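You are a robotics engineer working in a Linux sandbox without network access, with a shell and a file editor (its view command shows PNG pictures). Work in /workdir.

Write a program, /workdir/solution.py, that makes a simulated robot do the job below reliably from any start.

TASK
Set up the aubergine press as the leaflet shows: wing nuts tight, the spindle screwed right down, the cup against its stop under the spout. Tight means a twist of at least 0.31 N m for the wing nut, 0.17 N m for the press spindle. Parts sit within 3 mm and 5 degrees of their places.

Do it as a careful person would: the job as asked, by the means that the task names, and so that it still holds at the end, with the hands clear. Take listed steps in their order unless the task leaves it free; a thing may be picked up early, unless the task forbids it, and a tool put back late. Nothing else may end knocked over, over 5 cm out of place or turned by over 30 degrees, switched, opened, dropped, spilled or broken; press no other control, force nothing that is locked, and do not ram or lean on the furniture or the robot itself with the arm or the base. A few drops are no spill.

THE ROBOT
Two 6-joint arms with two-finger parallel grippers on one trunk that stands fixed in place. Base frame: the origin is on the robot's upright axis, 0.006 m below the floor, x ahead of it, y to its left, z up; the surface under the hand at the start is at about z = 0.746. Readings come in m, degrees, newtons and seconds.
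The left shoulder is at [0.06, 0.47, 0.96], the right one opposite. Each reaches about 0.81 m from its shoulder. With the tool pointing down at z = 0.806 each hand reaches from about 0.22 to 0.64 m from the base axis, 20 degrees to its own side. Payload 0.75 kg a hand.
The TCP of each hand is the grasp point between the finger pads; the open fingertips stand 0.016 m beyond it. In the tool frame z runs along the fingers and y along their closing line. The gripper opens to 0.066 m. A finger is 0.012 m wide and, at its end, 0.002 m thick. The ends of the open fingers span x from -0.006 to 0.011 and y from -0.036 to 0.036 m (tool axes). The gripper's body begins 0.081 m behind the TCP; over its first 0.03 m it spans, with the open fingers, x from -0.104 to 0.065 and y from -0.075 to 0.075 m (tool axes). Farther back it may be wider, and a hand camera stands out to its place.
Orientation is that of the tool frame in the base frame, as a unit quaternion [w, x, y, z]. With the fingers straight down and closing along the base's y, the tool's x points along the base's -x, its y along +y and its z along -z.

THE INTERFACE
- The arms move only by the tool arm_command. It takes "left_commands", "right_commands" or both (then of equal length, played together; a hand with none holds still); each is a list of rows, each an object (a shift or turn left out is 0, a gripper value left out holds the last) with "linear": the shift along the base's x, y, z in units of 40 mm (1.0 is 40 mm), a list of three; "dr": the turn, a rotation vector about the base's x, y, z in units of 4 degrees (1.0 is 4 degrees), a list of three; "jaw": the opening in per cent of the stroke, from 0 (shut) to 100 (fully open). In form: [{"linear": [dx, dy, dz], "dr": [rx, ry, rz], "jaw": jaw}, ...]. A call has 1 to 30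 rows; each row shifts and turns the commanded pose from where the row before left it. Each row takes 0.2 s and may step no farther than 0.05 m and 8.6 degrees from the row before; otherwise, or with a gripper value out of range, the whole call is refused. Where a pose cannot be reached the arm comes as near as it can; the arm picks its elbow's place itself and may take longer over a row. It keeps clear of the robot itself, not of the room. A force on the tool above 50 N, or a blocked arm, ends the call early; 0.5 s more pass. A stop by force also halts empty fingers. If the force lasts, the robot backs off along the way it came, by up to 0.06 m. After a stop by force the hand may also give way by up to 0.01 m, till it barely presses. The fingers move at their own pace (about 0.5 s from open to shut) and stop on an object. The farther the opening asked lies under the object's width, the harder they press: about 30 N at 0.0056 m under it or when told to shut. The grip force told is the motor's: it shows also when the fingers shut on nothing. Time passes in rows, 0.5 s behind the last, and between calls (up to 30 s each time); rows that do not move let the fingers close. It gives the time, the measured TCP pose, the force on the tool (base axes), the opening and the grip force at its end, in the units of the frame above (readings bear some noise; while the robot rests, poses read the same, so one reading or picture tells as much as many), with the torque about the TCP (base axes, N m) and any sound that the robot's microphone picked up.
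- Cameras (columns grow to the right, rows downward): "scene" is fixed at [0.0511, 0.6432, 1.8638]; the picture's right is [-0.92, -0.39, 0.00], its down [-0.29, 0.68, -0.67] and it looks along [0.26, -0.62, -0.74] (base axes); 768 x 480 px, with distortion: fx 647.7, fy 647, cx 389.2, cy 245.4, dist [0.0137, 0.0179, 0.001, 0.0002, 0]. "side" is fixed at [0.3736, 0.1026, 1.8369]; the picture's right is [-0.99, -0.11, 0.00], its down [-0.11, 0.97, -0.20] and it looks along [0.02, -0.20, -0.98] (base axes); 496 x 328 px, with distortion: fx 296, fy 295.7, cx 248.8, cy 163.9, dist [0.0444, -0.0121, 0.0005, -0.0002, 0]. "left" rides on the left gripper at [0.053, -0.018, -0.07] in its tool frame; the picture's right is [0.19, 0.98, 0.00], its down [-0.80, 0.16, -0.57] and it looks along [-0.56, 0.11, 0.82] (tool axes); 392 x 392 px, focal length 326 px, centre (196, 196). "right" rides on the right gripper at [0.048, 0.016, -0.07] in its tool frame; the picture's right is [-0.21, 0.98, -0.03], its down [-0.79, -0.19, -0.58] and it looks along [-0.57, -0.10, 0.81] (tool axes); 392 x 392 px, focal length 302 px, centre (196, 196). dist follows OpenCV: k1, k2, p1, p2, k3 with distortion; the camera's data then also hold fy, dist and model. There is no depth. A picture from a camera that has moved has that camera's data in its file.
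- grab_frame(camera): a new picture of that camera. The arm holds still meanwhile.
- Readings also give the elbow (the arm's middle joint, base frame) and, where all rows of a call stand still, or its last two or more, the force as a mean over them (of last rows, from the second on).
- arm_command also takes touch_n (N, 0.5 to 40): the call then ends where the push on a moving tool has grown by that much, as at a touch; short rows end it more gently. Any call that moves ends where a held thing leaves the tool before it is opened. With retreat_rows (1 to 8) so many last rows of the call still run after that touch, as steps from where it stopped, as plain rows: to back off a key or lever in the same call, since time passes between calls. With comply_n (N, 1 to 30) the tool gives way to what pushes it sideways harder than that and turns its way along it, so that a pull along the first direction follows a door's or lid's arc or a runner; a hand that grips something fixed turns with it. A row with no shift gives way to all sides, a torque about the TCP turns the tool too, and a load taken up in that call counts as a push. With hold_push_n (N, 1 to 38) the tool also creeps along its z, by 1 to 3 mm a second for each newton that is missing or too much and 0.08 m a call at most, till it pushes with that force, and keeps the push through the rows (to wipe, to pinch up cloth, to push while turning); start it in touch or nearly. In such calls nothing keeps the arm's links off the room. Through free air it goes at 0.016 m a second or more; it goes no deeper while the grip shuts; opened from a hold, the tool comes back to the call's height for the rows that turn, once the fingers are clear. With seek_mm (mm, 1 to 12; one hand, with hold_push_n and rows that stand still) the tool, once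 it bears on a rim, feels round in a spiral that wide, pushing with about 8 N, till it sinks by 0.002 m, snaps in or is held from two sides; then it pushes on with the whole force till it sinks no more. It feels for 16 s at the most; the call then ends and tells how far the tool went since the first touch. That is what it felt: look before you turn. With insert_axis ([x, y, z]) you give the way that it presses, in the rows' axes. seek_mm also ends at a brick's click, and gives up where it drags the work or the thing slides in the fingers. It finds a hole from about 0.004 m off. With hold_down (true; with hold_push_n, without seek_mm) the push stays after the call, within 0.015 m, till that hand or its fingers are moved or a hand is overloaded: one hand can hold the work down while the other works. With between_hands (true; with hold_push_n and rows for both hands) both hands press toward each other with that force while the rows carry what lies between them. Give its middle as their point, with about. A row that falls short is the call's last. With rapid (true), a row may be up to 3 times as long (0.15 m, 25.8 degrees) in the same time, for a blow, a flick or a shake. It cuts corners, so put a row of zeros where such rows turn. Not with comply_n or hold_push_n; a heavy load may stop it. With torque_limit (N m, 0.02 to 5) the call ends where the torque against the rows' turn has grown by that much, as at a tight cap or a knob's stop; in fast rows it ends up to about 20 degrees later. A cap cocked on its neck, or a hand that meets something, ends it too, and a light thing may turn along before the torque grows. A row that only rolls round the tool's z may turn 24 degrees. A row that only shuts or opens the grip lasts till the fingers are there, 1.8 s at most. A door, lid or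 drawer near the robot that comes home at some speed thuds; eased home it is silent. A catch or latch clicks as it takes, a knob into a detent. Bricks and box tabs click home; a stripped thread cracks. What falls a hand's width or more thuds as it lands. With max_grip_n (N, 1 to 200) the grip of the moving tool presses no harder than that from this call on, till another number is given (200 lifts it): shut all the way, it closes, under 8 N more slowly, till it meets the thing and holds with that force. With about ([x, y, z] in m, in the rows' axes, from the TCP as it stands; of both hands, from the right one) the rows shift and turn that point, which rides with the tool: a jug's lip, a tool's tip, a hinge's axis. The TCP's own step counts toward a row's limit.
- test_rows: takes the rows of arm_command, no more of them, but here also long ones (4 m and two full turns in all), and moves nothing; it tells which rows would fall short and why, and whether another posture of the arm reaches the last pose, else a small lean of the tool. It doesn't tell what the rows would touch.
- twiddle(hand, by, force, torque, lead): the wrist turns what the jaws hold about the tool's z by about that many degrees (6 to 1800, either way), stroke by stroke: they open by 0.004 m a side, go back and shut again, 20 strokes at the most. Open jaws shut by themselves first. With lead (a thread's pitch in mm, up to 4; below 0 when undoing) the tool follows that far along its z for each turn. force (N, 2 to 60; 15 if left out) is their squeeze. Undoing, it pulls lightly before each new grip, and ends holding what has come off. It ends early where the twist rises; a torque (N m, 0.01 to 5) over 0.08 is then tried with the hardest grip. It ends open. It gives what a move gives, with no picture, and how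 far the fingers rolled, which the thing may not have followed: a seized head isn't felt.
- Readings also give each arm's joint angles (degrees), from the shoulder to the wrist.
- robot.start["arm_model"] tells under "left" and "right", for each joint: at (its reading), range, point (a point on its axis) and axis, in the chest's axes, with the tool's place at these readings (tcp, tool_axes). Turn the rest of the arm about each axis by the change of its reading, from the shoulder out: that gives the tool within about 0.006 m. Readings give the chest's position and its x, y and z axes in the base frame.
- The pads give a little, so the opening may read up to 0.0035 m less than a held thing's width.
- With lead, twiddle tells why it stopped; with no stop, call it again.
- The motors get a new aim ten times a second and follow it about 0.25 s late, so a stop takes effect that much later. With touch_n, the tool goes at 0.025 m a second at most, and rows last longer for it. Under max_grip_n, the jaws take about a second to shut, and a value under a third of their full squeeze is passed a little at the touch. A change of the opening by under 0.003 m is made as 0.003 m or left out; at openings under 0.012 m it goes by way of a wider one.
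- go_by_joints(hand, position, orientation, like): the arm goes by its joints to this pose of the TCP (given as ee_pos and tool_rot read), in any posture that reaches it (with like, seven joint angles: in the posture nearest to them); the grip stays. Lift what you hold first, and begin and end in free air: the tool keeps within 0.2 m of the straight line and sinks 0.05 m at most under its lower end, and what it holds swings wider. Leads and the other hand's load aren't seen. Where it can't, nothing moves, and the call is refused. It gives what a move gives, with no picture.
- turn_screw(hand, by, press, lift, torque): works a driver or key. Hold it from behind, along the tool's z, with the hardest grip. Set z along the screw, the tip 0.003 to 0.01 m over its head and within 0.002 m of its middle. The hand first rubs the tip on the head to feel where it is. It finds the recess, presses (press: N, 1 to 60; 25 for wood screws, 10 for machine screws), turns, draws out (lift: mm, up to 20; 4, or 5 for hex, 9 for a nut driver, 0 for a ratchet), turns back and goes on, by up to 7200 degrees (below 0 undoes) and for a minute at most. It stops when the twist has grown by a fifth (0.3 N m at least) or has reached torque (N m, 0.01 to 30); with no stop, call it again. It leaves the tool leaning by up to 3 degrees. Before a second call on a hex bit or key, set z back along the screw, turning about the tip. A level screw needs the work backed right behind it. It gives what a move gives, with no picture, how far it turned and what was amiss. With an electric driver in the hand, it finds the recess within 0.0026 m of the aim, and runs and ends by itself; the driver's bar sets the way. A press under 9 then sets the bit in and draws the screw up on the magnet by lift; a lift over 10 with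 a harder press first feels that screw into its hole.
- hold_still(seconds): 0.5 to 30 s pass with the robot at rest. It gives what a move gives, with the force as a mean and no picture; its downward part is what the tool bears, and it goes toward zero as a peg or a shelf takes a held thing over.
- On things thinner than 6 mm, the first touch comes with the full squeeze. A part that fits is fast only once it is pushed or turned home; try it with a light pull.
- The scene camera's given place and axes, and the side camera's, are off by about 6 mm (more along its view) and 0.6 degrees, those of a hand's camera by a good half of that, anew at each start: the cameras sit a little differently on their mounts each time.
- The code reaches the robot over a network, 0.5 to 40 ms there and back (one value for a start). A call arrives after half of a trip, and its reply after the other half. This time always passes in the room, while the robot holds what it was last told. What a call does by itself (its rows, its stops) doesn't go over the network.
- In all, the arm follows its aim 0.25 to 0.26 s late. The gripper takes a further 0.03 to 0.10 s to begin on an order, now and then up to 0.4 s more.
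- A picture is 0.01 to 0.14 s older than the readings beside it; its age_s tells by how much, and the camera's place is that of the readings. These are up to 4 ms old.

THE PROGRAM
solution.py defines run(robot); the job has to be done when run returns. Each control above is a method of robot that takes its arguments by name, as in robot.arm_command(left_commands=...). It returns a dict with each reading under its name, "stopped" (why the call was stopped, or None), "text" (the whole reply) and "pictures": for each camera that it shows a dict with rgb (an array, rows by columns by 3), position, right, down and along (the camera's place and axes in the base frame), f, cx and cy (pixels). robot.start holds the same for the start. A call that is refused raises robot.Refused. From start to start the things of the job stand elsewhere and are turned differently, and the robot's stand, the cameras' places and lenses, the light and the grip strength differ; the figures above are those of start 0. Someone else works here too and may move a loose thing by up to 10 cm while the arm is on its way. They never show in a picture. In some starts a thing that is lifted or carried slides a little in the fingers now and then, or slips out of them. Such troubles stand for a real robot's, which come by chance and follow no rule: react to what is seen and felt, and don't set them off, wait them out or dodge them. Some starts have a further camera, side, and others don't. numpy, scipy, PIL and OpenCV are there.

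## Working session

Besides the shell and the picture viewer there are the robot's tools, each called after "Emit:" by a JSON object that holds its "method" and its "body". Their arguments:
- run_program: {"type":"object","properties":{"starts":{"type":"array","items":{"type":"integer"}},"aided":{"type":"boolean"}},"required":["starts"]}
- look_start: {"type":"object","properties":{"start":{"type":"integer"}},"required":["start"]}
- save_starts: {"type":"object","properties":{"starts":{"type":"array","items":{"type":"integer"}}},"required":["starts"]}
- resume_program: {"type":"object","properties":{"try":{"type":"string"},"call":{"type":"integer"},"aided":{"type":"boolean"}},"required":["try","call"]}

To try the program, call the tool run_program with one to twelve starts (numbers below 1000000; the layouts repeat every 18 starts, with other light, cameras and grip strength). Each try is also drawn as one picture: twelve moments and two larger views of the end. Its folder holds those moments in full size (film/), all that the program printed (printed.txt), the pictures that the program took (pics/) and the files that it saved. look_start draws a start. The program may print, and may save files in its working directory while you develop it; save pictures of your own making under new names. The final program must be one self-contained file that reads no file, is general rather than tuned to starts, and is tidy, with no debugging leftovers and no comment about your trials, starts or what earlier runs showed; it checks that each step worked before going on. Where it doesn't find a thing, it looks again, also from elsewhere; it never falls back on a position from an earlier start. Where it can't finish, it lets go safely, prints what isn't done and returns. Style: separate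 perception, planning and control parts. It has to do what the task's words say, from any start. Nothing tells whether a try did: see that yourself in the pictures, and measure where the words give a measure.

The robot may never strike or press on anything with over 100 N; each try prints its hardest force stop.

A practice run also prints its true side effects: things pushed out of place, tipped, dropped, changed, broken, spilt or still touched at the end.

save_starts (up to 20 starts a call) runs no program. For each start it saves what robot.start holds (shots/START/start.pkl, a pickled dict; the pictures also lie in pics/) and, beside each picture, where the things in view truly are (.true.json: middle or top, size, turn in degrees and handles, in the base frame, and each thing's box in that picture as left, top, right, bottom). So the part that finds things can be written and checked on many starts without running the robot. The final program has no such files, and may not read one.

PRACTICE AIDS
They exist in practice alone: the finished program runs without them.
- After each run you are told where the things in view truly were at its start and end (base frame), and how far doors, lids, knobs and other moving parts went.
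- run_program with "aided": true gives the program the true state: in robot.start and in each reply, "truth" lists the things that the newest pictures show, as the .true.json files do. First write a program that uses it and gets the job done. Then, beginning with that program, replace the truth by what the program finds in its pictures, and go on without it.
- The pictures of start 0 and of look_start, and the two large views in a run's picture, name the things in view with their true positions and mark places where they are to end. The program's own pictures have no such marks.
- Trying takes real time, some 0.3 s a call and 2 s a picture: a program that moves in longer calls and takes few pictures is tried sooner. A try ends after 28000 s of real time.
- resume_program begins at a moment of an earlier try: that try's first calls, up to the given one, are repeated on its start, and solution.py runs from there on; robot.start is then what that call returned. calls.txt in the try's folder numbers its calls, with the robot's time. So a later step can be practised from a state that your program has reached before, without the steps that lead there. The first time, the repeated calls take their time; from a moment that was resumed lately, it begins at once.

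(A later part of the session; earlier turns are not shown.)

View /workdir/tmp/sc2.png

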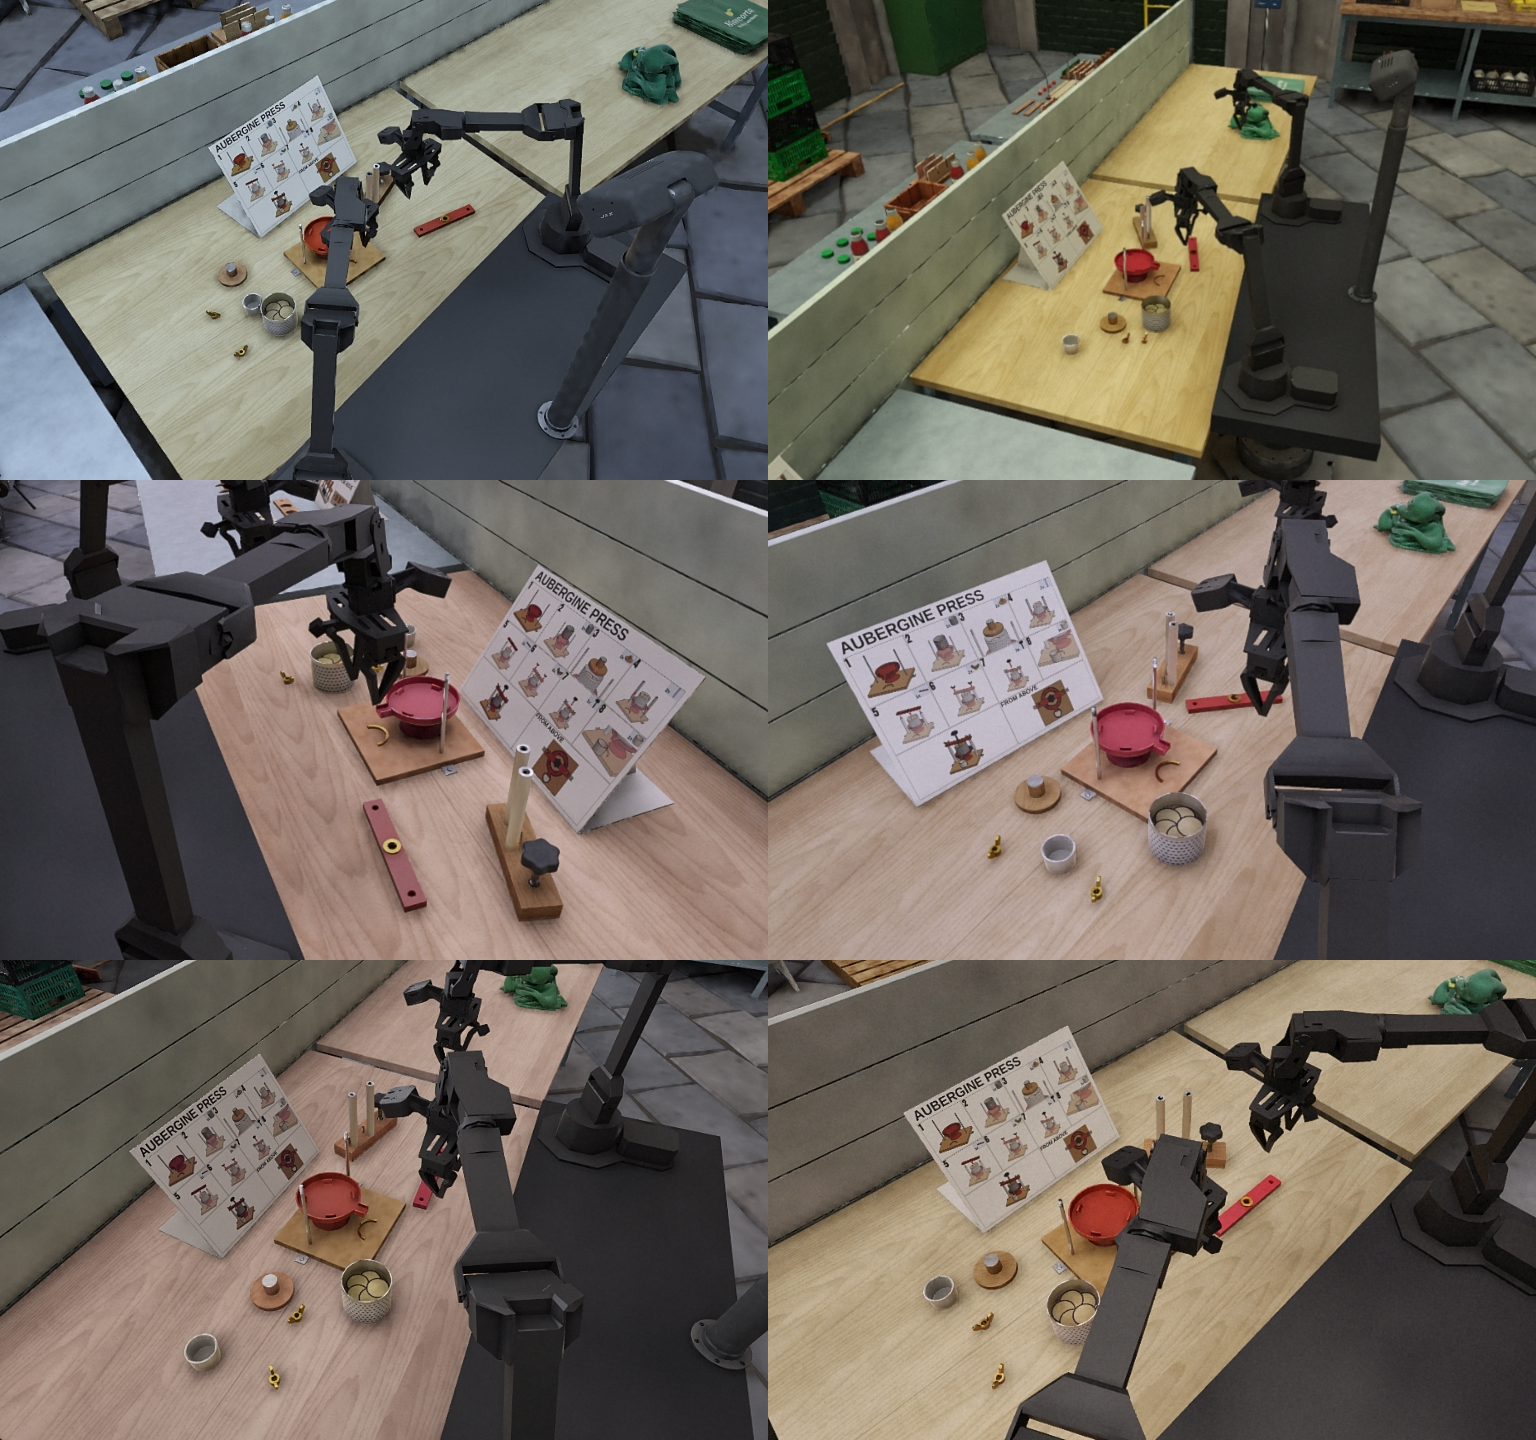

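```bash
cd /workdir; python3 -c "
import pickle,json,numpy as np
np.set_printoptions(precision=3,suppress=True,linewidth=200)
allt={}
for i in range(18):
    d=pickle.load(open(f'shots/{i}/start.pkl','rb'))
    print(i,d['left_ee_pos'],d['right_ee_pos'],d['left_tool_rot'],d['right_tool_rot'],d['chest position'])
    for c,p in d['pictures'].items(): print('    ',c,p['position'],p['along'],p['f'],p['rgb'].shape)
    seen=[]
    for c in d['pictures']:
        for t in json.load(open(f'shots/{i}/pics/000_{c}.true.json'))['things']:
            k=(t['name'],tuple(t['centre']))
            if k not in seen:
                seen.append(k); allt.setdefault(t['name'],[]).append((i,t))
for n,l in allt.items():
    print(n)
    for i,t in l: print('  ',i,{k:v for k,v in t.items() if k not in('name','box')})
"
```

```text
0 [0.2902, -0.002, 1.0477] [0.2966, -0.2948, 1.1326] [-0.004, 0.001, 1.0, 0.007] [-0.003, -0.001, 1.0, -0.002] [0.0001, -0.0001, 0.96]
     scene [0.051 0.643 1.864] [ 0.262 -0.617 -0.742] 647.7 (480, 768, 3)
     right [ 0.248 -0.278  1.203] [ 0.569 -0.103 -0.816] 302.0 (392, 392, 3)
     left [ 0.237 -0.022  1.119] [ 0.556  0.12  -0.822] 326.5 (392, 392, 3)
     side [0.374 0.103 1.837] [ 0.022 -0.2   -0.98 ] 296.0 (328, 496, 3)
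1 [0.3311, 0.1269, 1.0462] [0.3042, -0.7396, 1.0353] [-0.004, 0.0, 1.0, 0.005] [-0.012, 0.0, 1.0, 0.014] [-0.0001, -0.0001, 0.9599]
     scene [ 0.115 -0.916  1.678] [ 0.299  0.715 -0.632] 641.3 (480, 768, 3)
     right [ 0.254 -0.721  1.109] [ 0.595 -0.207 -0.776] 294.0 (392, 392, 3)
     left [0.284 0.11  1.116] [ 0.597  0.162 -0.786] 345.5 (392, 392, 3)
     side [ 0.579 -0.216  2.055] [-0.136  0.159 -0.978] 347.3 (328, 496, 3)
2 [0.2754, 0.0909, 1.0785] [0.2679, -0.1114, 1.1044] [-0.004, 0.0, 1.0, 0.005] [-0.003, 0.0, 1.0, -0.005] [0.0001, 0.0001, 0.9599]
     scene [ 0.216 -0.991  1.704] [ 0.196  0.73  -0.654] 654.2 (480, 768, 3)
     right [ 0.22  -0.099  1.174] [ 0.581 -0.13  -0.804] 346.7 (392, 392, 3)
     left [0.225 0.079 1.147] [ 0.614  0.216 -0.759] 318.9 (392, 392, 3)
     side [ 0.3   -0.051  1.87 ] [ 0.079 -0.048 -0.996] 306.4 (328, 496, 3)
3 [0.343, 0.0873, 1.0345] [0.214, -0.6907, 1.1176] [-0.003, 0.0, 1.0, 0.005] [-0.009, 0.0, 1.0, 0.012] [0.0002, -0.0001, 0.96]
     scene [ 0.084 -0.705  1.784] [ 0.304  0.552 -0.776] 643.9 (480, 768, 3)
     right [ 0.162 -0.681  1.193] [ 0.616 -0.082 -0.784] 314.7 (392, 392, 3)
     left [0.287 0.077 1.105] [ 0.631  0.141 -0.763] 346.8 (392, 392, 3)
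     side [ 0.24  -0.084  1.975] [ 0.161  0.021 -0.987] 361.9 (328, 496, 3)
4 [0.2882, 0.0343, 1.0433] [0.2392, -0.7798, 1.0588] [-0.003, 0.001, 1.0, 0.006] [-0.006, 0.001, 1.0, 0.01] [0.0, 0.0, 0.96]
     scene [0.77  0.571 1.511] [-0.36  -0.652 -0.668] 410.0 (480, 768, 3)
     right [ 0.182 -0.77   1.134] [ 0.518 -0.193 -0.833] 365.2 (392, 392, 3)
     left [0.233 0.018 1.116] [ 0.598  0.143 -0.789] 347.9 (392, 392, 3)
     side [0.154 0.013 1.933] [ 0.272 -0.128 -0.954] 391.2 (328, 496, 3)
5 [0.2751, 0.0943, 1.0719] [0.3815, -0.2443, 1.0496] [-0.002, -0.001, 1.0, 0.006] [-0.004, -0.001, 1.0, -0.004] [-0.0001, -0.0001, 0.9601]
     scene [0.29  0.799 1.419] [ 0.194 -0.802 -0.565] 514.9 (480, 768, 3)
     right [ 0.326 -0.228  1.123] [ 0.554 -0.157 -0.818] 330.2 (392, 392, 3)
     left [0.223 0.078 1.141] [ 0.554  0.194 -0.809] 342.7 (392, 392, 3)
     side [0.273 0.059 1.882] [ 0.166 -0.01  -0.986] 349.9 (328, 496, 3)
6 [0.349, 0.0617, 1.0384] [0.3378, -0.2464, 1.0414] [-0.004, 0.0, 1.0, 0.006] [-0.004, -0.001, 1.0, -0.002] [-0.0, 0.0, 0.96]
     scene [0.385 0.74  1.532] [ 0.092 -0.71  -0.698] 471.4 (480, 768, 3)
     right [ 0.281 -0.226  1.115] [ 0.571 -0.152 -0.807] 347.4 (392, 392, 3)
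     left [0.3   0.052 1.11 ] [ 0.56   0.207 -0.802] 368.1 (392, 392, 3)
     side [0.184 0.279 2.182] [ 0.199 -0.216 -0.956] 442.0 (328, 496, 3)
7 [0.287, 0.0463, 1.0922] [0.3427, -0.2397, 1.097] [-0.003, 0.0, 1.0, 0.006] [-0.005, 0.0, 1.0, -0.003] [0.0, 0.0001, 0.9601]
     scene [-0.029  0.75   2.269] [ 0.278 -0.5   -0.82 ] 641.3 (480, 768, 3)
     right [ 0.288 -0.224  1.171] [ 0.597 -0.137 -0.791] 360.1 (392, 392, 3)
     left [0.233 0.032 1.161] [ 0.567  0.096 -0.818] 297.1 (392, 392, 3)
     side [0.332 0.079 1.809] [ 0.069 -0.159 -0.985] 299.2 (328, 496, 3)
8 [0.3492, 0.0613, 1.0368] [0.2849, -0.2099, 1.1204] [-0.004, 0.001, 1.0, 0.004] [-0.004, 0.0, 1.0, -0.004] [-0.0, 0.0, 0.9599]
     scene [ 0.315 -0.608  1.707] [ 0.148  0.561 -0.814] 504.8 (480, 768, 3)
     right [ 0.239 -0.192  1.189] [ 0.609 -0.098 -0.787] 333.5 (392, 392, 3)
     left [0.295 0.051 1.107] [ 0.624  0.116 -0.773] 348.4 (392, 392, 3)
     side [0.169 0.303 2.19 ] [ 0.173 -0.277 -0.945] 450.9 (328, 496, 3)
9 [0.2897, 0.0207, 1.0449] [0.2735, -0.2263, 1.1382] [-0.003, 0.001, 1.0, 0.007] [-0.003, 0.0, 1.0, -0.005] [0.0001, -0.0001, 0.96]
     scene [-0.051  0.916  2.162] [ 0.287 -0.612 -0.737] 641.3 (480, 768, 3)
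     right [ 0.216 -0.21   1.211] [ 0.536 -0.117 -0.836] 365.9 (392, 392, 3)
     left [0.245 0.002 1.113] [ 0.617  0.211 -0.758] 350.7 (392, 392, 3)
     side [0.221 0.155 1.804] [ 0.175 -0.261 -0.949] 294.1 (328, 496, 3)
10 [0.2812, 0.0724, 1.0633] [0.297, -0.7464, 1.0223] [-0.002, 0.001, 1.0, 0.005] [-0.011, 0.0, 1.0, 0.014] [-0.0, -0.0001, 0.9599]
     scene [0.434 0.753 1.504] [-0.001 -0.744 -0.668] 509.4 (480, 768, 3)
     right [ 0.249 -0.738  1.094] [ 0.614 -0.135 -0.778] 332.8 (392, 392, 3)
     left [0.231 0.054 1.133] [ 0.629  0.176 -0.757] 292.4 (392, 392, 3)
     side [0.1   0.007 1.966] [ 0.347  0.    -0.938] 433.3 (328, 496, 3)
11 [0.3446, 0.0826, 1.0427] [0.4009, -0.3414, 1.0797] [-0.004, 0.001, 1.0, 0.006] [-0.005, 0.0, 1.0, -0.003] [-0.0001, 0.0001, 0.9602]
     scene [-0.175 -0.632  1.931] [ 0.465  0.445 -0.765] 641.3 (480, 768, 3)
     right [ 0.347 -0.33   1.15 ] [ 0.613 -0.23  -0.756] 294.7 (392, 392, 3)
     left [0.289 0.064 1.115] [ 0.609  0.156 -0.777] 345.4 (392, 392, 3)
     side [0.269 0.213 1.842] [ 0.203 -0.263 -0.943] 293.8 (328, 496, 3)
12 [0.3508, 0.0522, 1.0328] [0.3704, -0.1942, 1.0361] [-0.004, 0.0, 1.0, 0.008] [-0.003, -0.001, 1.0, -0.004] [0.0001, 0.0, 0.9601]
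     scene [-0.297  0.729  2.197] [ 0.422 -0.482 -0.768] 647.7 (480, 768, 3)
     right [ 0.319 -0.177  1.11 ] [ 0.59  -0.104 -0.8  ] 313.8 (392, 392, 3)
     left [0.303 0.033 1.104] [ 0.544  0.131 -0.829] 352.7 (392, 392, 3)
     side [ 0.271 -0.2    1.841] [ 0.113  0.083 -0.99 ] 280.6 (328, 496, 3)
13 [0.3399, 0.1001, 1.0469] [0.292, -0.7511, 1.0578] [-0.005, 0.0, 1.0, 0.004] [-0.012, 0.0, 1.0, 0.015] [0.0002, -0.0, 0.96]
     scene [0.027 1.793 2.131] [ 0.191 -0.809 -0.555] 667.4 (480, 768, 3)
     right [ 0.244 -0.734  1.13 ] [ 0.494 -0.17  -0.853] 331.6 (392, 392, 3)
     left [0.285 0.088 1.118] [ 0.594  0.16  -0.789] 345.6 (392, 392, 3)
     side [0.247 0.002 2.011] [ 0.188 -0.004 -0.982] 410.1 (328, 496, 3)
14 [0.2872, 0.041, 1.0822] [0.3476, -0.2319, 1.0315] [-0.003, 0.0, 1.0, 0.007] [-0.005, -0.001, 1.0, -0.003] [0.0, 0.0001, 0.9598]
     scene [ 0.102 -0.799  1.45 ] [ 0.354  0.728 -0.587] 587.4 (480, 768, 3)
     right [ 0.296 -0.217  1.103] [ 0.568 -0.181 -0.803] 320.7 (392, 392, 3)
     left [0.235 0.021 1.152] [ 0.547  0.146 -0.824] 324.2 (392, 392, 3)
     side [ 0.029 -0.058  2.19 ] [ 0.277 -0.004 -0.961] 450.9 (328, 496, 3)
15 [0.29, 0.0167, 1.0675] [0.3838, -0.3608, 1.0729] [-0.003, 0.0, 1.0, 0.007] [-0.005, 0.0, 1.0, -0.003] [0.0001, 0.0, 0.96]
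     scene [0.151 0.584 1.505] [ 0.38  -0.66  -0.648] 560.5 (480, 768, 3)
     right [ 0.337 -0.344  1.144] [ 0.583 -0.118 -0.803] 339.6 (392, 392, 3)
     left [0.242 0.006 1.138] [ 0.619  0.213 -0.756] 306.5 (392, 392, 3)
     side [0.2   0.364 2.111] [ 0.228 -0.313 -0.922] 455.4 (328, 496, 3)
16 [0.2885, 0.0302, 1.0645] [0.3682, -0.3046, 1.0749] [-0.003, 0.0, 1.0, 0.007] [-0.006, -0.001, 1.0, -0.003] [0.0002, -0.0001, 0.9599]
     scene [0.172 0.582 1.6  ] [ 0.257 -0.633 -0.73 ] 480.4 (480, 768, 3)
     right [ 0.312 -0.291  1.146] [ 0.576 -0.173 -0.799] 350.5 (392, 392, 3)
     left [0.235 0.014 1.135] [ 0.597  0.229 -0.769] 340.1 (392, 392, 3)
     side [0.005 0.246 2.139] [ 0.334 -0.229 -0.914] 446.4 (328, 496, 3)
17 [0.2769, 0.0887, 1.0634] [0.3418, -0.241, 1.0372] [-0.004, 0.0, 1.0, 0.006] [-0.004, -0.001, 1.0, -0.002] [-0.0, 0.0, 0.9599]
     scene [0.024 0.36  1.642] [ 0.451 -0.445 -0.774] 519.6 (480, 768, 3)
     right [ 0.289 -0.23   1.11 ] [ 0.523 -0.194 -0.83 ] 314.0 (392, 392, 3)
     left [0.231 0.074 1.133] [ 0.583  0.168 -0.795] 356.8 (392, 392, 3)
     side [ 0.311 -0.307  1.797] [ 0.152  0.256 -0.955] 317.8 (328, 496, 3)
press basket
   0 {'centre': [0.42, 0.106, 0.787], 'size': [0.097, 0.097, 0.081], 'yaw': -104.0, 'tilt': 0, 'foot_top_z': [0.746, 0.827]}
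   1 {'centre': [0.434, 0.27, 0.787], 'size': [0.091, 0.091, 0.076], 'yaw': -88.0, 'tilt': 0, 'foot_top_z': [0.749, 0.825]}
   2 {'centre': [0.447, 0.251, 0.782], 'size': [0.097, 0.097, 0.081], 'yaw': -106.0, 'tilt': 0, 'foot_top_z': [0.742, 0.823]}
   3 {'centre': [0.425, 0.126, 0.773], 'size': [0.097, 0.097, 0.081], 'yaw': -99.0, 'tilt': 0, 'foot_top_z': [0.733, 0.814]}
   4 {'centre': [0.452, 0.128, 0.782], 'size': [0.096, 0.096, 0.08], 'yaw': -129.0, 'tilt': 0, 'foot_top_z': [0.742, 0.822]}
   5 {'centre': [0.474, 0.186, 0.787], 'size': [0.097, 0.097, 0.081], 'yaw': -65.0, 'tilt': 0, 'foot_top_z': [0.747, 0.828]}
   6 {'centre': [0.398, 0.177, 0.777], 'size': [0.097, 0.097, 0.081], 'yaw': -146.0, 'tilt': 0, 'foot_top_z': [0.737, 0.818]}
   7 {'centre': [0.477, 0.168, 0.78], 'size': [0.089, 0.089, 0.074], 'yaw': -95.0, 'tilt': 0, 'foot_top_z': [0.743, 0.817]}
   8 {'centre': [0.461, 0.164, 0.779], 'size': [0.091, 0.091, 0.076], 'yaw': -69.0, 'tilt': 0, 'foot_top_z': [0.741, 0.817]}
   9 {'centre': [0.527, 0.127, 0.785], 'size': [0.094, 0.094, 0.078], 'yaw': -65.0, 'tilt': 0, 'foot_top_z': [0.746, 0.824]}
   10 {'centre': [0.449, 0.197, 0.775], 'size': [0.091, 0.091, 0.076], 'yaw': -118.0, 'tilt': 0, 'foot_top_z': [0.737, 0.813]}
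   11 {'centre': [0.39, 0.181, 0.786], 'size': [0.09, 0.09, 0.075], 'yaw': -95.0, 'tilt': 0, 'foot_top_z': [0.748, 0.823]}
   12 {'centre': [0.491, 0.196, 0.778], 'size': [0.089, 0.089, 0.074], 'yaw': -65.0, 'tilt': 0, 'foot_top_z': [0.741, 0.815]}
   13 {'centre': [0.422, 0.184, 0.788], 'size': [0.093, 0.093, 0.077], 'yaw': -102.0, 'tilt': 0, 'foot_top_z': [0.749, 0.826]}
   14 {'centre': [0.465, 0.197, 0.771], 'size': [0.093, 0.093, 0.077], 'yaw': -139.0, 'tilt': 0, 'foot_top_z': [0.732, 0.81]}
   15 {'centre': [0.39, 0.061, 0.774], 'size': [0.093, 0.093, 0.078], 'yaw': -88.0, 'tilt': 0, 'foot_top_z': [0.735, 0.813]}
   16 {'centre': [0.392, 0.101, 0.776], 'size': [0.098, 0.098, 0.082], 'yaw': -83.0, 'tilt': 0, 'foot_top_z': [0.735, 0.817]}
   17 {'centre': [0.449, 0.156, 0.775], 'size': [0.095, 0.095, 0.079], 'yaw': -91.0, 'tilt': 0, 'foot_top_z': [0.736, 0.815]}
wooden plunger
   0 {'centre': [0.544, 0.041, 0.769], 'size': [0.088, 0.088, 0.046], 'yaw': -104.0, 'tilt': 0, 'foot_top_z': [0.746, 0.792]}
   1 {'centre': [0.599, 0.257, 0.771], 'size': [0.083, 0.083, 0.043], 'yaw': -132.0, 'tilt': 0, 'foot_top_z': [0.749, 0.792]}
   2 {'centre': [0.553, 0.268, 0.765], 'size': [0.088, 0.088, 0.046], 'yaw': -73.0, 'tilt': 0, 'foot_top_z': [0.742, 0.788]}
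   3 {'centre': [0.556, 0.109, 0.756], 'size': [0.088, 0.088, 0.046], 'yaw': -90.0, 'tilt': 0, 'foot_top_z': [0.733, 0.779]}
   4 {'centre': [0.673, 0.119, 0.765], 'size': [0.087, 0.087, 0.046], 'yaw': -112.0, 'tilt': 0, 'foot_top_z': [0.742, 0.788]}
   5 {'centre': [0.655, 0.185, 0.77], 'size': [0.088, 0.088, 0.046], 'yaw': -62.0, 'tilt': 0, 'foot_top_z': [0.747, 0.793]}
   6 {'centre': [0.671, 0.168, 0.76], 'size': [0.088, 0.088, 0.046], 'yaw': -79.0, 'tilt': 0, 'foot_top_z': [0.737, 0.783]}
   7 {'centre': [0.692, 0.196, 0.764], 'size': [0.081, 0.081, 0.042], 'yaw': -136.0, 'tilt': 0, 'foot_top_z': [0.743, 0.785]}
   8 {'centre': [0.628, 0.173, 0.763], 'size': [0.082, 0.082, 0.043], 'yaw': -83.0, 'tilt': 0, 'foot_top_z': [0.741, 0.784]}
   9 {'centre': [0.66, 0.046, 0.769], 'size': [0.085, 0.085, 0.044], 'yaw': -95.0, 'tilt': 0, 'foot_top_z': [0.746, 0.791]}
   10 {'centre': [0.621, 0.241, 0.759], 'size': [0.082, 0.082, 0.043], 'yaw': -88.0, 'tilt': 0, 'foot_top_z': [0.737, 0.78]}
   11 {'centre': [0.649, 0.132, 0.769], 'size': [0.081, 0.081, 0.043], 'yaw': -65.0, 'tilt': 0, 'foot_top_z': [0.748, 0.791]}
   12 {'centre': [0.702, 0.18, 0.762], 'size': [0.08, 0.08, 0.042], 'yaw': -96.0, 'tilt': 0, 'foot_top_z': [0.741, 0.783]}
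   13 {'centre': [0.553, 0.226, 0.771], 'size': [0.084, 0.084, 0.044], 'yaw': -109.0, 'tilt': 0, 'foot_top_z': [0.749, 0.793]}
   14 {'centre': [0.636, 0.17, 0.754], 'size': [0.084, 0.084, 0.044], 'yaw': -124.0, 'tilt': 0, 'foot_top_z': [0.732, 0.776]}
   15 {'centre': [0.657, 0.092, 0.757], 'size': [0.084, 0.084, 0.044], 'yaw': -68.0, 'tilt': 0, 'foot_top_z': [0.735, 0.779]}
   16 {'centre': [0.582, 0.154, 0.758], 'size': [0.089, 0.089, 0.046], 'yaw': -115.0, 'tilt': 0, 'foot_top_z': [0.735, 0.782]}
   17 {'centre': [0.654, 0.204, 0.758], 'size': [0.086, 0.086, 0.045], 'yaw': -123.0, 'tilt': 0, 'foot_top_z': [0.736, 0.781]}
spacer tube
   0 {'centre': [0.493, -0.374, 0.858], 'size': [0.02, 0.02, 0.158], 'yaw': -11.0, 'tilt': 0, 'foot_top_z': [0.779, 0.937]}
   0 {'centre': [0.516, -0.437, 0.858], 'size': [0.02, 0.02, 0.158], 'yaw': 5.0, 'tilt': 0, 'foot_top_z': [0.779, 0.937]}
   1 {'centre': [0.595, -0.256, 0.854], 'size': [0.019, 0.019, 0.148], 'yaw': -71.0, 'tilt': 0, 'foot_top_z': [0.78, 0.928]}
   1 {'centre': [0.608, -0.285, 0.854], 'size': [0.019, 0.019, 0.148], 'yaw': -45.0, 'tilt': 0, 'foot_top_z': [0.78, 0.928]}
   2 {'centre': [0.591, -0.214, 0.853], 'size': [0.02, 0.02, 0.157], 'yaw': 52.0, 'tilt': 0, 'foot_top_z': [0.774, 0.932]}
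   2 {'centre': [0.579, -0.283, 0.853], 'size': [0.02, 0.02, 0.157], 'yaw': -96.0, 'tilt': 0, 'foot_top_z': [0.774, 0.932]}
   3 {'centre': [0.541, -0.276, 0.844], 'size': [0.02, 0.02, 0.157], 'yaw': 108.0, 'tilt': 0, 'foot_top_z': [0.765, 0.922]}
   3 {'centre': [0.549, -0.353, 0.844], 'size': [0.02, 0.02, 0.157], 'yaw': 123.0, 'tilt': 0, 'foot_top_z': [0.765, 0.922]}
   4 {'centre': [0.623, -0.339, 0.852], 'size': [0.02, 0.02, 0.157], 'yaw': 167.0, 'tilt': 0, 'foot_top_z': [0.774, 0.931]}
   4 {'centre': [0.606, -0.385, 0.852], 'size': [0.02, 0.02, 0.157], 'yaw': 152.0, 'tilt': 0, 'foot_top_z': [0.774, 0.931]}
   5 {'centre': [0.572, -0.28, 0.858], 'size': [0.02, 0.02, 0.157], 'yaw': -155.0, 'tilt': 0, 'foot_top_z': [0.779, 0.937]}
   5 {'centre': [0.544, -0.331, 0.858], 'size': [0.02, 0.02, 0.157], 'yaw': 28.0, 'tilt': 0, 'foot_top_z': [0.779, 0.937]}
   6 {'centre': [0.596, -0.232, 0.848], 'size': [0.02, 0.02, 0.158], 'yaw': 1.0, 'tilt': 0, 'foot_top_z': [0.769, 0.927]}
   6 {'centre': [0.639, -0.277, 0.848], 'size': [0.02, 0.02, 0.158], 'yaw': -175.0, 'tilt': 0, 'foot_top_z': [0.769, 0.927]}
   7 {'centre': [0.604, -0.284, 0.845], 'size': [0.019, 0.019, 0.144], 'yaw': -152.0, 'tilt': 0, 'foot_top_z': [0.773, 0.917]}
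   7 {'centre': [0.584, -0.33, 0.845], 'size': [0.019, 0.019, 0.144], 'yaw': -114.0, 'tilt': 0, 'foot_top_z': [0.773, 0.917]}
   8 {'centre': [0.559, -0.321, 0.845], 'size': [0.019, 0.019, 0.148], 'yaw': -63.0, 'tilt': 0, 'foot_top_z': [0.771, 0.919]}
   8 {'centre': [0.624, -0.355, 0.845], 'size': [0.019, 0.019, 0.148], 'yaw': -111.0, 'tilt': 0, 'foot_top_z': [0.771, 0.919]}
   9 {'centre': [0.576, -0.331, 0.854], 'size': [0.02, 0.02, 0.152], 'yaw': 102.0, 'tilt': 0, 'foot_top_z': [0.778, 0.93]}
   9 {'centre': [0.571, -0.363, 0.854], 'size': [0.02, 0.02, 0.152], 'yaw': -37.0, 'tilt': 0, 'foot_top_z': [0.778, 0.93]}
   10 {'centre': [0.552, -0.235, 0.841], 'size': [0.019, 0.019, 0.147], 'yaw': 58.0, 'tilt': 0, 'foot_top_z': [0.767, 0.915]}
   10 {'centre': [0.577, -0.254, 0.841], 'size': [0.019, 0.019, 0.147], 'yaw': -81.0, 'tilt': 0, 'foot_top_z': [0.767, 0.915]}
   11 {'centre': [0.641, -0.331, 0.851], 'size': [0.019, 0.019, 0.146], 'yaw': 114.0, 'tilt': 0, 'foot_top_z': [0.778, 0.924]}
   11 {'centre': [0.631, -0.385, 0.851], 'size': [0.019, 0.019, 0.146], 'yaw': 49.0, 'tilt': 0, 'foot_top_z': [0.778, 0.924]}
   12 {'centre': [0.571, -0.245, 0.843], 'size': [0.018, 0.018, 0.144], 'yaw': -167.0, 'tilt': 0, 'foot_top_z': [0.771, 0.915]}
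   12 {'centre': [0.576, -0.282, 0.843], 'size': [0.018, 0.018, 0.144], 'yaw': 90.0, 'tilt': 0, 'foot_top_z': [0.771, 0.915]}
   13 {'centre': [0.572, -0.237, 0.855], 'size': [0.019, 0.019, 0.151], 'yaw': 151.0, 'tilt': 0, 'foot_top_z': [0.78, 0.931]}
   13 {'centre': [0.567, -0.302, 0.855], 'size': [0.019, 0.019, 0.151], 'yaw': 74.0, 'tilt': 0, 'foot_top_z': [0.78, 0.931]}
   14 {'centre': [0.548, -0.324, 0.839], 'size': [0.019, 0.019, 0.151], 'yaw': 163.0, 'tilt': 0, 'foot_top_z': [0.763, 0.914]}
   14 {'centre': [0.522, -0.364, 0.839], 'size': [0.019, 0.019, 0.151], 'yaw': -27.0, 'tilt': 0, 'foot_top_z': [0.763, 0.914]}
   15 {'centre': [0.583, -0.295, 0.842], 'size': [0.019, 0.019, 0.151], 'yaw': -116.0, 'tilt': 0, 'foot_top_z': [0.766, 0.917]}
   15 {'centre': [0.607, -0.326, 0.842], 'size': [0.019, 0.019, 0.151], 'yaw': -108.0, 'tilt': 0, 'foot_top_z': [0.766, 0.917]}
   16 {'centre': [0.604, -0.31, 0.847], 'size': [0.02, 0.02, 0.159], 'yaw': -134.0, 'tilt': 0, 'foot_top_z': [0.768, 0.927]}
   16 {'centre': [0.582, -0.368, 0.847], 'size': [0.02, 0.02, 0.159], 'yaw': -78.0, 'tilt': 0, 'foot_top_z': [0.768, 0.927]}
   17 {'centre': [0.649, -0.26, 0.844], 'size': [0.02, 0.02, 0.154], 'yaw': 33.0, 'tilt': 0, 'foot_top_z': [0.767, 0.921]}
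   17 {'centre': [0.618, -0.314, 0.844], 'size': [0.02, 0.02, 0.154], 'yaw': -44.0, 'tilt': 0, 'foot_top_z': [0.767, 0.921]}
crossbar
   0 {'centre': [0.285, -0.41, 0.756], 'size': [0.219, 0.034, 0.018], 'yaw': -109.0, 'tilt': 0, 'foot_top_z': [0.746, 0.765]}
   1 {'centre': [0.411, -0.335, 0.758], 'size': [0.205, 0.032, 0.017], 'yaw': -99.0, 'tilt': 0, 'foot_top_z': [0.749, 0.766]}
   2 {'centre': [0.357, -0.278, 0.751], 'size': [0.218, 0.034, 0.018], 'yaw': -111.0, 'tilt': 0, 'foot_top_z': [0.742, 0.76]}
   3 {'centre': [0.331, -0.251, 0.742], 'size': [0.218, 0.034, 0.018], 'yaw': -83.0, 'tilt': 0, 'foot_top_z': [0.733, 0.751]}
   4 {'centre': [0.416, -0.405, 0.751], 'size': [0.217, 0.034, 0.018], 'yaw': -81.0, 'tilt': 0, 'foot_top_z': [0.742, 0.76]}
   5 {'centre': [0.336, -0.294, 0.756], 'size': [0.218, 0.034, 0.018], 'yaw': -81.0, 'tilt': 0, 'foot_top_z': [0.747, 0.765]}
   6 {'centre': [0.428, -0.278, 0.746], 'size': [0.219, 0.035, 0.018], 'yaw': -69.0, 'tilt': 0, 'foot_top_z': [0.737, 0.755]}
   7 {'centre': [0.404, -0.312, 0.751], 'size': [0.2, 0.031, 0.017], 'yaw': -105.0, 'tilt': 0, 'foot_top_z': [0.743, 0.76]}
   8 {'centre': [0.336, -0.257, 0.75], 'size': [0.205, 0.032, 0.017], 'yaw': -110.0, 'tilt': 0, 'foot_top_z': [0.741, 0.758]}
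   9 {'centre': [0.374, -0.39, 0.755], 'size': [0.211, 0.033, 0.018], 'yaw': -80.0, 'tilt': 0, 'foot_top_z': [0.746, 0.764]}
   10 {'centre': [0.442, -0.301, 0.746], 'size': [0.204, 0.032, 0.017], 'yaw': -97.0, 'tilt': 0, 'foot_top_z': [0.737, 0.754]}
   11 {'centre': [0.466, -0.331, 0.757], 'size': [0.202, 0.032, 0.017], 'yaw': -93.0, 'tilt': 0, 'foot_top_z': [0.748, 0.765]}
   12 {'centre': [0.382, -0.374, 0.749], 'size': [0.2, 0.031, 0.017], 'yaw': -109.0, 'tilt': 0, 'foot_top_z': [0.741, 0.758]}
   13 {'centre': [0.379, -0.224, 0.758], 'size': [0.209, 0.033, 0.017], 'yaw': -76.0, 'tilt': 0, 'foot_top_z': [0.749, 0.766]}
   14 {'centre': [0.369, -0.275, 0.741], 'size': [0.209, 0.033, 0.017], 'yaw': -98.0, 'tilt': 0, 'foot_top_z': [0.732, 0.75]}
   15 {'centre': [0.45, -0.332, 0.744], 'size': [0.209, 0.033, 0.017], 'yaw': -141.0, 'tilt': 0, 'foot_top_z': [0.735, 0.753]}
   16 {'centre': [0.384, -0.299, 0.744], 'size': [0.221, 0.035, 0.018], 'yaw': -87.0, 'tilt': 0, 'foot_top_z': [0.735, 0.754]}
   17 {'centre': [0.406, -0.289, 0.745], 'size': [0.213, 0.034, 0.018], 'yaw': -91.0, 'tilt': 0, 'foot_top_z': [0.736, 0.754]}
drip cup
   0 {'centre': [0.663, 0.167, 0.767], 'size': [0.057, 0.055, 0.041], 'yaw': -133.0, 'tilt': 0, 'foot_top_z': [0.746, 0.787]}
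   1 {'centre': [0.698, 0.388, 0.768], 'size': [0.053, 0.052, 0.038], 'yaw': -85.0, 'tilt': 0, 'foot_top_z': [0.749, 0.787]}
   2 {'centre': [0.67, 0.247, 0.762], 'size': [0.057, 0.055, 0.041], 'yaw': -57.0, 'tilt': 0, 'foot_top_z': [0.742, 0.782]}
   3 {'centre': [0.682, 0.294, 0.753], 'size': [0.057, 0.055, 0.041], 'yaw': -100.0, 'tilt': 0, 'foot_top_z': [0.733, 0.773]}
   4 {'centre': [0.72, 0.218, 0.762], 'size': [0.056, 0.055, 0.04], 'yaw': -99.0, 'tilt': 0, 'foot_top_z': [0.742, 0.782]}
   5 {'centre': [0.71, 0.32, 0.767], 'size': [0.057, 0.055, 0.041], 'yaw': -113.0, 'tilt': 0, 'foot_top_z': [0.747, 0.787]}
   6 {'centre': [0.582, 0.397, 0.757], 'size': [0.057, 0.055, 0.041], 'yaw': -83.0, 'tilt': 0, 'foot_top_z': [0.737, 0.778]}
   7 {'centre': [0.591, 0.082, 0.762], 'size': [0.052, 0.051, 0.037], 'yaw': -86.0, 'tilt': 0, 'foot_top_z': [0.743, 0.78]}
   8 {'centre': [0.671, 0.266, 0.76], 'size': [0.053, 0.052, 0.038], 'yaw': -71.0, 'tilt': 0, 'foot_top_z': [0.741, 0.779]}
   9 {'centre': [0.703, 0.176, 0.766], 'size': [0.055, 0.053, 0.039], 'yaw': -60.0, 'tilt': 0, 'foot_top_z': [0.746, 0.786]}
   10 {'centre': [0.715, 0.271, 0.756], 'size': [0.053, 0.052, 0.038], 'yaw': -59.0, 'tilt': 0, 'foot_top_z': [0.737, 0.775]}
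   11 {'centre': [0.612, 0.276, 0.767], 'size': [0.052, 0.051, 0.038], 'yaw': -36.0, 'tilt': 0, 'foot_top_z': [0.748, 0.786]}
   12 {'centre': [0.576, 0.215, 0.76], 'size': [0.052, 0.05, 0.037], 'yaw': -67.0, 'tilt': 0, 'foot_top_z': [0.741, 0.778]}
   13 {'centre': [0.644, 0.364, 0.768], 'size': [0.054, 0.053, 0.039], 'yaw': -45.0, 'tilt': 0, 'foot_top_z': [0.749, 0.788]}
   14 {'centre': [0.68, 0.279, 0.752], 'size': [0.054, 0.053, 0.039], 'yaw': -124.0, 'tilt': 0, 'foot_top_z': [0.732, 0.771]}
   15 {'centre': [0.538, 0.186, 0.755], 'size': [0.054, 0.053, 0.039], 'yaw': -128.0, 'tilt': 0, 'foot_top_z': [0.735, 0.774]}
   16 {'centre': [0.623, 0.323, 0.756], 'size': [0.057, 0.056, 0.041], 'yaw': -94.0, 'tilt': 0, 'foot_top_z': [0.735, 0.776]}
   17 {'centre': [0.673, 0.309, 0.756], 'size': [0.055, 0.054, 0.04], 'yaw': -138.0, 'tilt': 0, 'foot_top_z': [0.736, 0.776]}
wing nut
   0 {'centre': [0.497, 0.165, 0.758], 'size': [0.046, 0.018, 0.023], 'yaw': -104.0, 'tilt': 0, 'foot_top_z': [0.746, 0.769]}
   0 {'centre': [0.646, 0.079, 0.758], 'size': [0.046, 0.018, 0.023], 'yaw': -132.0, 'tilt': 0, 'foot_top_z': [0.746, 0.769]}
   1 {'centre': [0.534, 0.389, 0.76], 'size': [0.043, 0.017, 0.022], 'yaw': -93.0, 'tilt': 0, 'foot_top_z': [0.749, 0.771]}
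   1 {'centre': [0.414, 0.369, 0.76], 'size': [0.043, 0.017, 0.022], 'yaw': -86.0, 'tilt': 0, 'foot_top_z': [0.749, 0.771]}
   2 {'centre': [0.428, 0.354, 0.753], 'size': [0.046, 0.018, 0.023], 'yaw': -96.0, 'tilt': 0, 'foot_top_z': [0.742, 0.765]}
   2 {'centre': [0.528, 0.385, 0.753], 'size': [0.046, 0.018, 0.023], 'yaw': -51.0, 'tilt': 0, 'foot_top_z': [0.742, 0.765]}
   3 {'centre': [0.59, 0.233, 0.744], 'size': [0.046, 0.018, 0.023], 'yaw': -103.0, 'tilt': 0, 'foot_top_z': [0.733, 0.756]}
   3 {'centre': [0.476, 0.308, 0.744], 'size': [0.046, 0.018, 0.023], 'yaw': -123.0, 'tilt': 0, 'foot_top_z': [0.733, 0.756]}
   4 {'centre': [0.48, 0.241, 0.753], 'size': [0.046, 0.018, 0.023], 'yaw': -101.0, 'tilt': 0, 'foot_top_z': [0.742, 0.765]}
   4 {'centre': [0.574, 0.221, 0.753], 'size': [0.046, 0.018, 0.023], 'yaw': -95.0, 'tilt': 0, 'foot_top_z': [0.742, 0.765]}
   5 {'centre': [0.601, 0.371, 0.758], 'size': [0.046, 0.018, 0.023], 'yaw': -87.0, 'tilt': 0, 'foot_top_z': [0.747, 0.77]}
   5 {'centre': [0.527, 0.32, 0.758], 'size': [0.046, 0.018, 0.023], 'yaw': -106.0, 'tilt': 0, 'foot_top_z': [0.747, 0.77]}
   6 {'centre': [0.556, 0.262, 0.748], 'size': [0.046, 0.018, 0.023], 'yaw': -59.0, 'tilt': 0, 'foot_top_z': [0.737, 0.76]}
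   6 {'centre': [0.456, 0.291, 0.748], 'size': [0.046, 0.018, 0.023], 'yaw': -136.0, 'tilt': 0, 'foot_top_z': [0.737, 0.76]}
   7 {'centre': [0.467, 0.257, 0.754], 'size': [0.042, 0.017, 0.021], 'yaw': -140.0, 'tilt': 0, 'foot_top_z': [0.743, 0.764]}
   7 {'centre': [0.616, 0.209, 0.754], 'size': [0.042, 0.017, 0.021], 'yaw': -113.0, 'tilt': 0, 'foot_top_z': [0.743, 0.764]}
   8 {'centre': [0.476, 0.356, 0.752], 'size': [0.043, 0.017, 0.022], 'yaw': -48.0, 'tilt': 0, 'foot_top_z': [0.741, 0.763]}
   8 {'centre': [0.495, 0.259, 0.752], 'size': [0.043, 0.017, 0.022], 'yaw': -108.0, 'tilt': 0, 'foot_top_z': [0.741, 0.763]}
   9 {'centre': [0.452, 0.176, 0.757], 'size': [0.044, 0.018, 0.022], 'yaw': -51.0, 'tilt': 0, 'foot_top_z': [0.746, 0.769]}
   9 {'centre': [0.427, 0.131, 0.757], 'size': [0.044, 0.018, 0.022], 'yaw': -135.0, 'tilt': 0, 'foot_top_z': [0.746, 0.769]}
   10 {'centre': [0.428, 0.324, 0.748], 'size': [0.043, 0.017, 0.022], 'yaw': -102.0, 'tilt': 0, 'foot_top_z': [0.737, 0.759]}
   10 {'centre': [0.643, 0.345, 0.748], 'size': [0.043, 0.017, 0.022], 'yaw': -124.0, 'tilt': 0, 'foot_top_z': [0.737, 0.759]}
   11 {'centre': [0.424, 0.326, 0.759], 'size': [0.042, 0.017, 0.021], 'yaw': -91.0, 'tilt': 0, 'foot_top_z': [0.748, 0.769]}
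   11 {'centre': [0.531, 0.258, 0.759], 'size': [0.042, 0.017, 0.021], 'yaw': -76.0, 'tilt': 0, 'foot_top_z': [0.748, 0.769]}
   12 {'centre': [0.497, 0.328, 0.752], 'size': [0.042, 0.017, 0.021], 'yaw': -96.0, 'tilt': 0, 'foot_top_z': [0.741, 0.762]}
   12 {'centre': [0.636, 0.302, 0.752], 'size': [0.042, 0.017, 0.021], 'yaw': -158.0, 'tilt': 0, 'foot_top_z': [0.741, 0.762]}
   13 {'centre': [0.436, 0.278, 0.76], 'size': [0.044, 0.017, 0.022], 'yaw': -97.0, 'tilt': 0, 'foot_top_z': [0.749, 0.771]}
   13 {'centre': [0.492, 0.292, 0.76], 'size': [0.044, 0.017, 0.022], 'yaw': -106.0, 'tilt': 0, 'foot_top_z': [0.749, 0.771]}
   14 {'centre': [0.375, 0.243, 0.743], 'size': [0.044, 0.017, 0.022], 'yaw': -70.0, 'tilt': 0, 'foot_top_z': [0.732, 0.754]}
   14 {'centre': [0.568, 0.201, 0.743], 'size': [0.044, 0.017, 0.022], 'yaw': -76.0, 'tilt': 0, 'foot_top_z': [0.732, 0.754]}
   15 {'centre': [0.453, 0.208, 0.746], 'size': [0.044, 0.017, 0.022], 'yaw': -70.0, 'tilt': 0, 'foot_top_z': [0.735, 0.757]}
   15 {'centre': [0.643, 0.224, 0.746], 'size': [0.044, 0.017, 0.022], 'yaw': -72.0, 'tilt': 0, 'foot_top_z': [0.735, 0.757]}
   16 {'centre': [0.483, 0.312, 0.747], 'size': [0.046, 0.018, 0.023], 'yaw': -44.0, 'tilt': 0, 'foot_top_z': [0.735, 0.758]}
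   16 {'centre': [0.507, 0.186, 0.747], 'size': [0.046, 0.018, 0.023], 'yaw': -103.0, 'tilt': 0, 'foot_top_z': [0.735, 0.758]}
   17 {'centre': [0.461, 0.323, 0.747], 'size': [0.045, 0.018, 0.022], 'yaw': -54.0, 'tilt': 0, 'foot_top_z': [0.736, 0.758]}
   17 {'centre': [0.568, 0.285, 0.747], 'size': [0.045, 0.018, 0.022], 'yaw': -88.0, 'tilt': 0, 'foot_top_z': [0.736, 0.758]}
press spindle
   0 {'centre': [0.585, -0.49, 0.8], 'size': [0.057, 0.049, 0.096], 'yaw': -133.0, 'tilt': 0, 'foot_top_z': [0.751, 0.848]}
   1 {'centre': [0.558, -0.359, 0.799], 'size': [0.053, 0.046, 0.09], 'yaw': -144.0, 'tilt': 0, 'foot_top_z': [0.754, 0.844]}
   2 {'centre': [0.569, -0.331, 0.795], 'size': [0.057, 0.049, 0.096], 'yaw': -172.0, 'tilt': 0, 'foot_top_z': [0.747, 0.843]}
   3 {'centre': [0.558, -0.405, 0.786], 'size': [0.057, 0.049, 0.096], 'yaw': 75.0, 'tilt': 0, 'foot_top_z': [0.738, 0.834]}
   4 {'centre': [0.604, -0.487, 0.795], 'size': [0.056, 0.049, 0.095], 'yaw': -155.0, 'tilt': 0, 'foot_top_z': [0.747, 0.842]}
   5 {'centre': [0.541, -0.409, 0.8], 'size': [0.057, 0.049, 0.096], 'yaw': -80.0, 'tilt': 0, 'foot_top_z': [0.752, 0.848]}
   6 {'centre': [0.641, -0.373, 0.79], 'size': [0.057, 0.049, 0.096], 'yaw': 40.0, 'tilt': 0, 'foot_top_z': [0.742, 0.838]}
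   7 {'centre': [0.563, -0.411, 0.792], 'size': [0.052, 0.045, 0.088], 'yaw': 61.0, 'tilt': 0, 'foot_top_z': [0.748, 0.836]}
   8 {'centre': [0.646, -0.431, 0.791], 'size': [0.053, 0.046, 0.09], 'yaw': 159.0, 'tilt': 0, 'foot_top_z': [0.746, 0.836]}
   9 {'centre': [0.526, -0.45, 0.798], 'size': [0.055, 0.047, 0.093], 'yaw': 128.0, 'tilt': 0, 'foot_top_z': [0.751, 0.844]}
   10 {'centre': [0.613, -0.331, 0.787], 'size': [0.053, 0.046, 0.09], 'yaw': 9.0, 'tilt': 0, 'foot_top_z': [0.742, 0.832]}
   11 {'centre': [0.629, -0.435, 0.797], 'size': [0.052, 0.045, 0.089], 'yaw': -68.0, 'tilt': 0, 'foot_top_z': [0.753, 0.842]}
   12 {'centre': [0.615, -0.358, 0.79], 'size': [0.052, 0.045, 0.088], 'yaw': 150.0, 'tilt': 0, 'foot_top_z': [0.746, 0.833]}
   13 {'centre': [0.614, -0.368, 0.8], 'size': [0.054, 0.047, 0.092], 'yaw': 13.0, 'tilt': 0, 'foot_top_z': [0.754, 0.846]}
   14 {'centre': [0.512, -0.431, 0.783], 'size': [0.054, 0.047, 0.092], 'yaw': 139.0, 'tilt': 0, 'foot_top_z': [0.737, 0.829]}
   15 {'centre': [0.619, -0.415, 0.786], 'size': [0.054, 0.047, 0.092], 'yaw': 82.0, 'tilt': 0, 'foot_top_z': [0.74, 0.832]}
   16 {'centre': [0.584, -0.443, 0.789], 'size': [0.057, 0.05, 0.097], 'yaw': -26.0, 'tilt': 0, 'foot_top_z': [0.74, 0.837]}
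   17 {'centre': [0.563, -0.339, 0.788], 'size': [0.055, 0.048, 0.094], 'yaw': -67.0, 'tilt': 0, 'foot_top_z': [0.741, 0.834]}
peg block
   5 {'centre': [0.561, -0.352, 0.774], 'size': [0.202, 0.061, 0.055], 'yaw': -110.0, 'tilt': 0, 'foot_top_z': [0.747, 0.801]}
   6 {'centre': [0.629, -0.313, 0.764], 'size': [0.203, 0.061, 0.055], 'yaw': -78.0, 'tilt': 0, 'foot_top_z': [0.737, 0.792]}
   7 {'centre': [0.584, -0.36, 0.768], 'size': [0.185, 0.056, 0.05], 'yaw': -112.0, 'tilt': 0, 'foot_top_z': [0.743, 0.793]}
   11 {'centre': [0.638, -0.379, 0.773], 'size': [0.187, 0.056, 0.051], 'yaw': -99.0, 'tilt': 0, 'foot_top_z': [0.748, 0.799]}
   12 {'centre': [0.601, -0.305, 0.766], 'size': [0.185, 0.055, 0.05], 'yaw': -75.0, 'tilt': 0, 'foot_top_z': [0.741, 0.791]}
   14 {'centre': [0.532, -0.376, 0.758], 'size': [0.193, 0.058, 0.052], 'yaw': -110.0, 'tilt': 0, 'foot_top_z': [0.732, 0.785]}
   15 {'centre': [0.61, -0.357, 0.761], 'size': [0.194, 0.058, 0.052], 'yaw': -82.0, 'tilt': 0, 'foot_top_z': [0.735, 0.787]}
   16 {'centre': [0.6, -0.383, 0.763], 'size': [0.204, 0.061, 0.055], 'yaw': -105.0, 'tilt': 0, 'foot_top_z': [0.735, 0.79]}
   17 {'centre': [0.608, -0.3, 0.762], 'size': [0.197, 0.059, 0.053], 'yaw': -138.0, 'tilt': 0, 'foot_top_z': [0.736, 0.789]}
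```

Emit:
{"method": "look_start", "body": {"start": 14}}

```text
clock: 0.0
left_ee_pos: [0.2872, 0.041, 1.0822]
left_tool_rot: [-0.003, 0.0, 1.0, 0.007]
left_force: [-0.5, -0.2, 1.4]
left_ft_torque: [0.03, 0.02, 0.01]
left_opening: 0.0659
left_gripper_force: 0.1
left_joint angles: [62.1, 30.6, 0.0, 41.2, 0.0, 109.1, 62.0]
left_elbow: [0.1551, 0.2899, 1.1881]
right_ee_pos: [0.3476, -0.2319, 1.0315]
right_tool_rot: [-0.005, -0.001, 1.0, -0.003]
right_force: [0.3, -0.2, 0.7]
right_ft_torque: [-0.01, 0.02, -0.01]
right_opening: 0.0659
right_gripper_force: 0.0
right_joint angles: [39.6, 3.3, 0.0, 91.5, 0.1, 85.9, 39.4]
right_elbow: [0.119, -0.4209, 1.2561]
chest position: [0.0, 0.0001, 0.9598]
chest axes: [[1.0, 0.0, 0.0], [0.0, 1.0, 0.0], [0.0, 0.0, 1.0]]
pictures: runs/002_start14/pics/000_scene.png, runs/002_start14/pics/000_right.png, runs/002_start14/pics/000_left.png, runs/002_start14/pics/000_side.png
```

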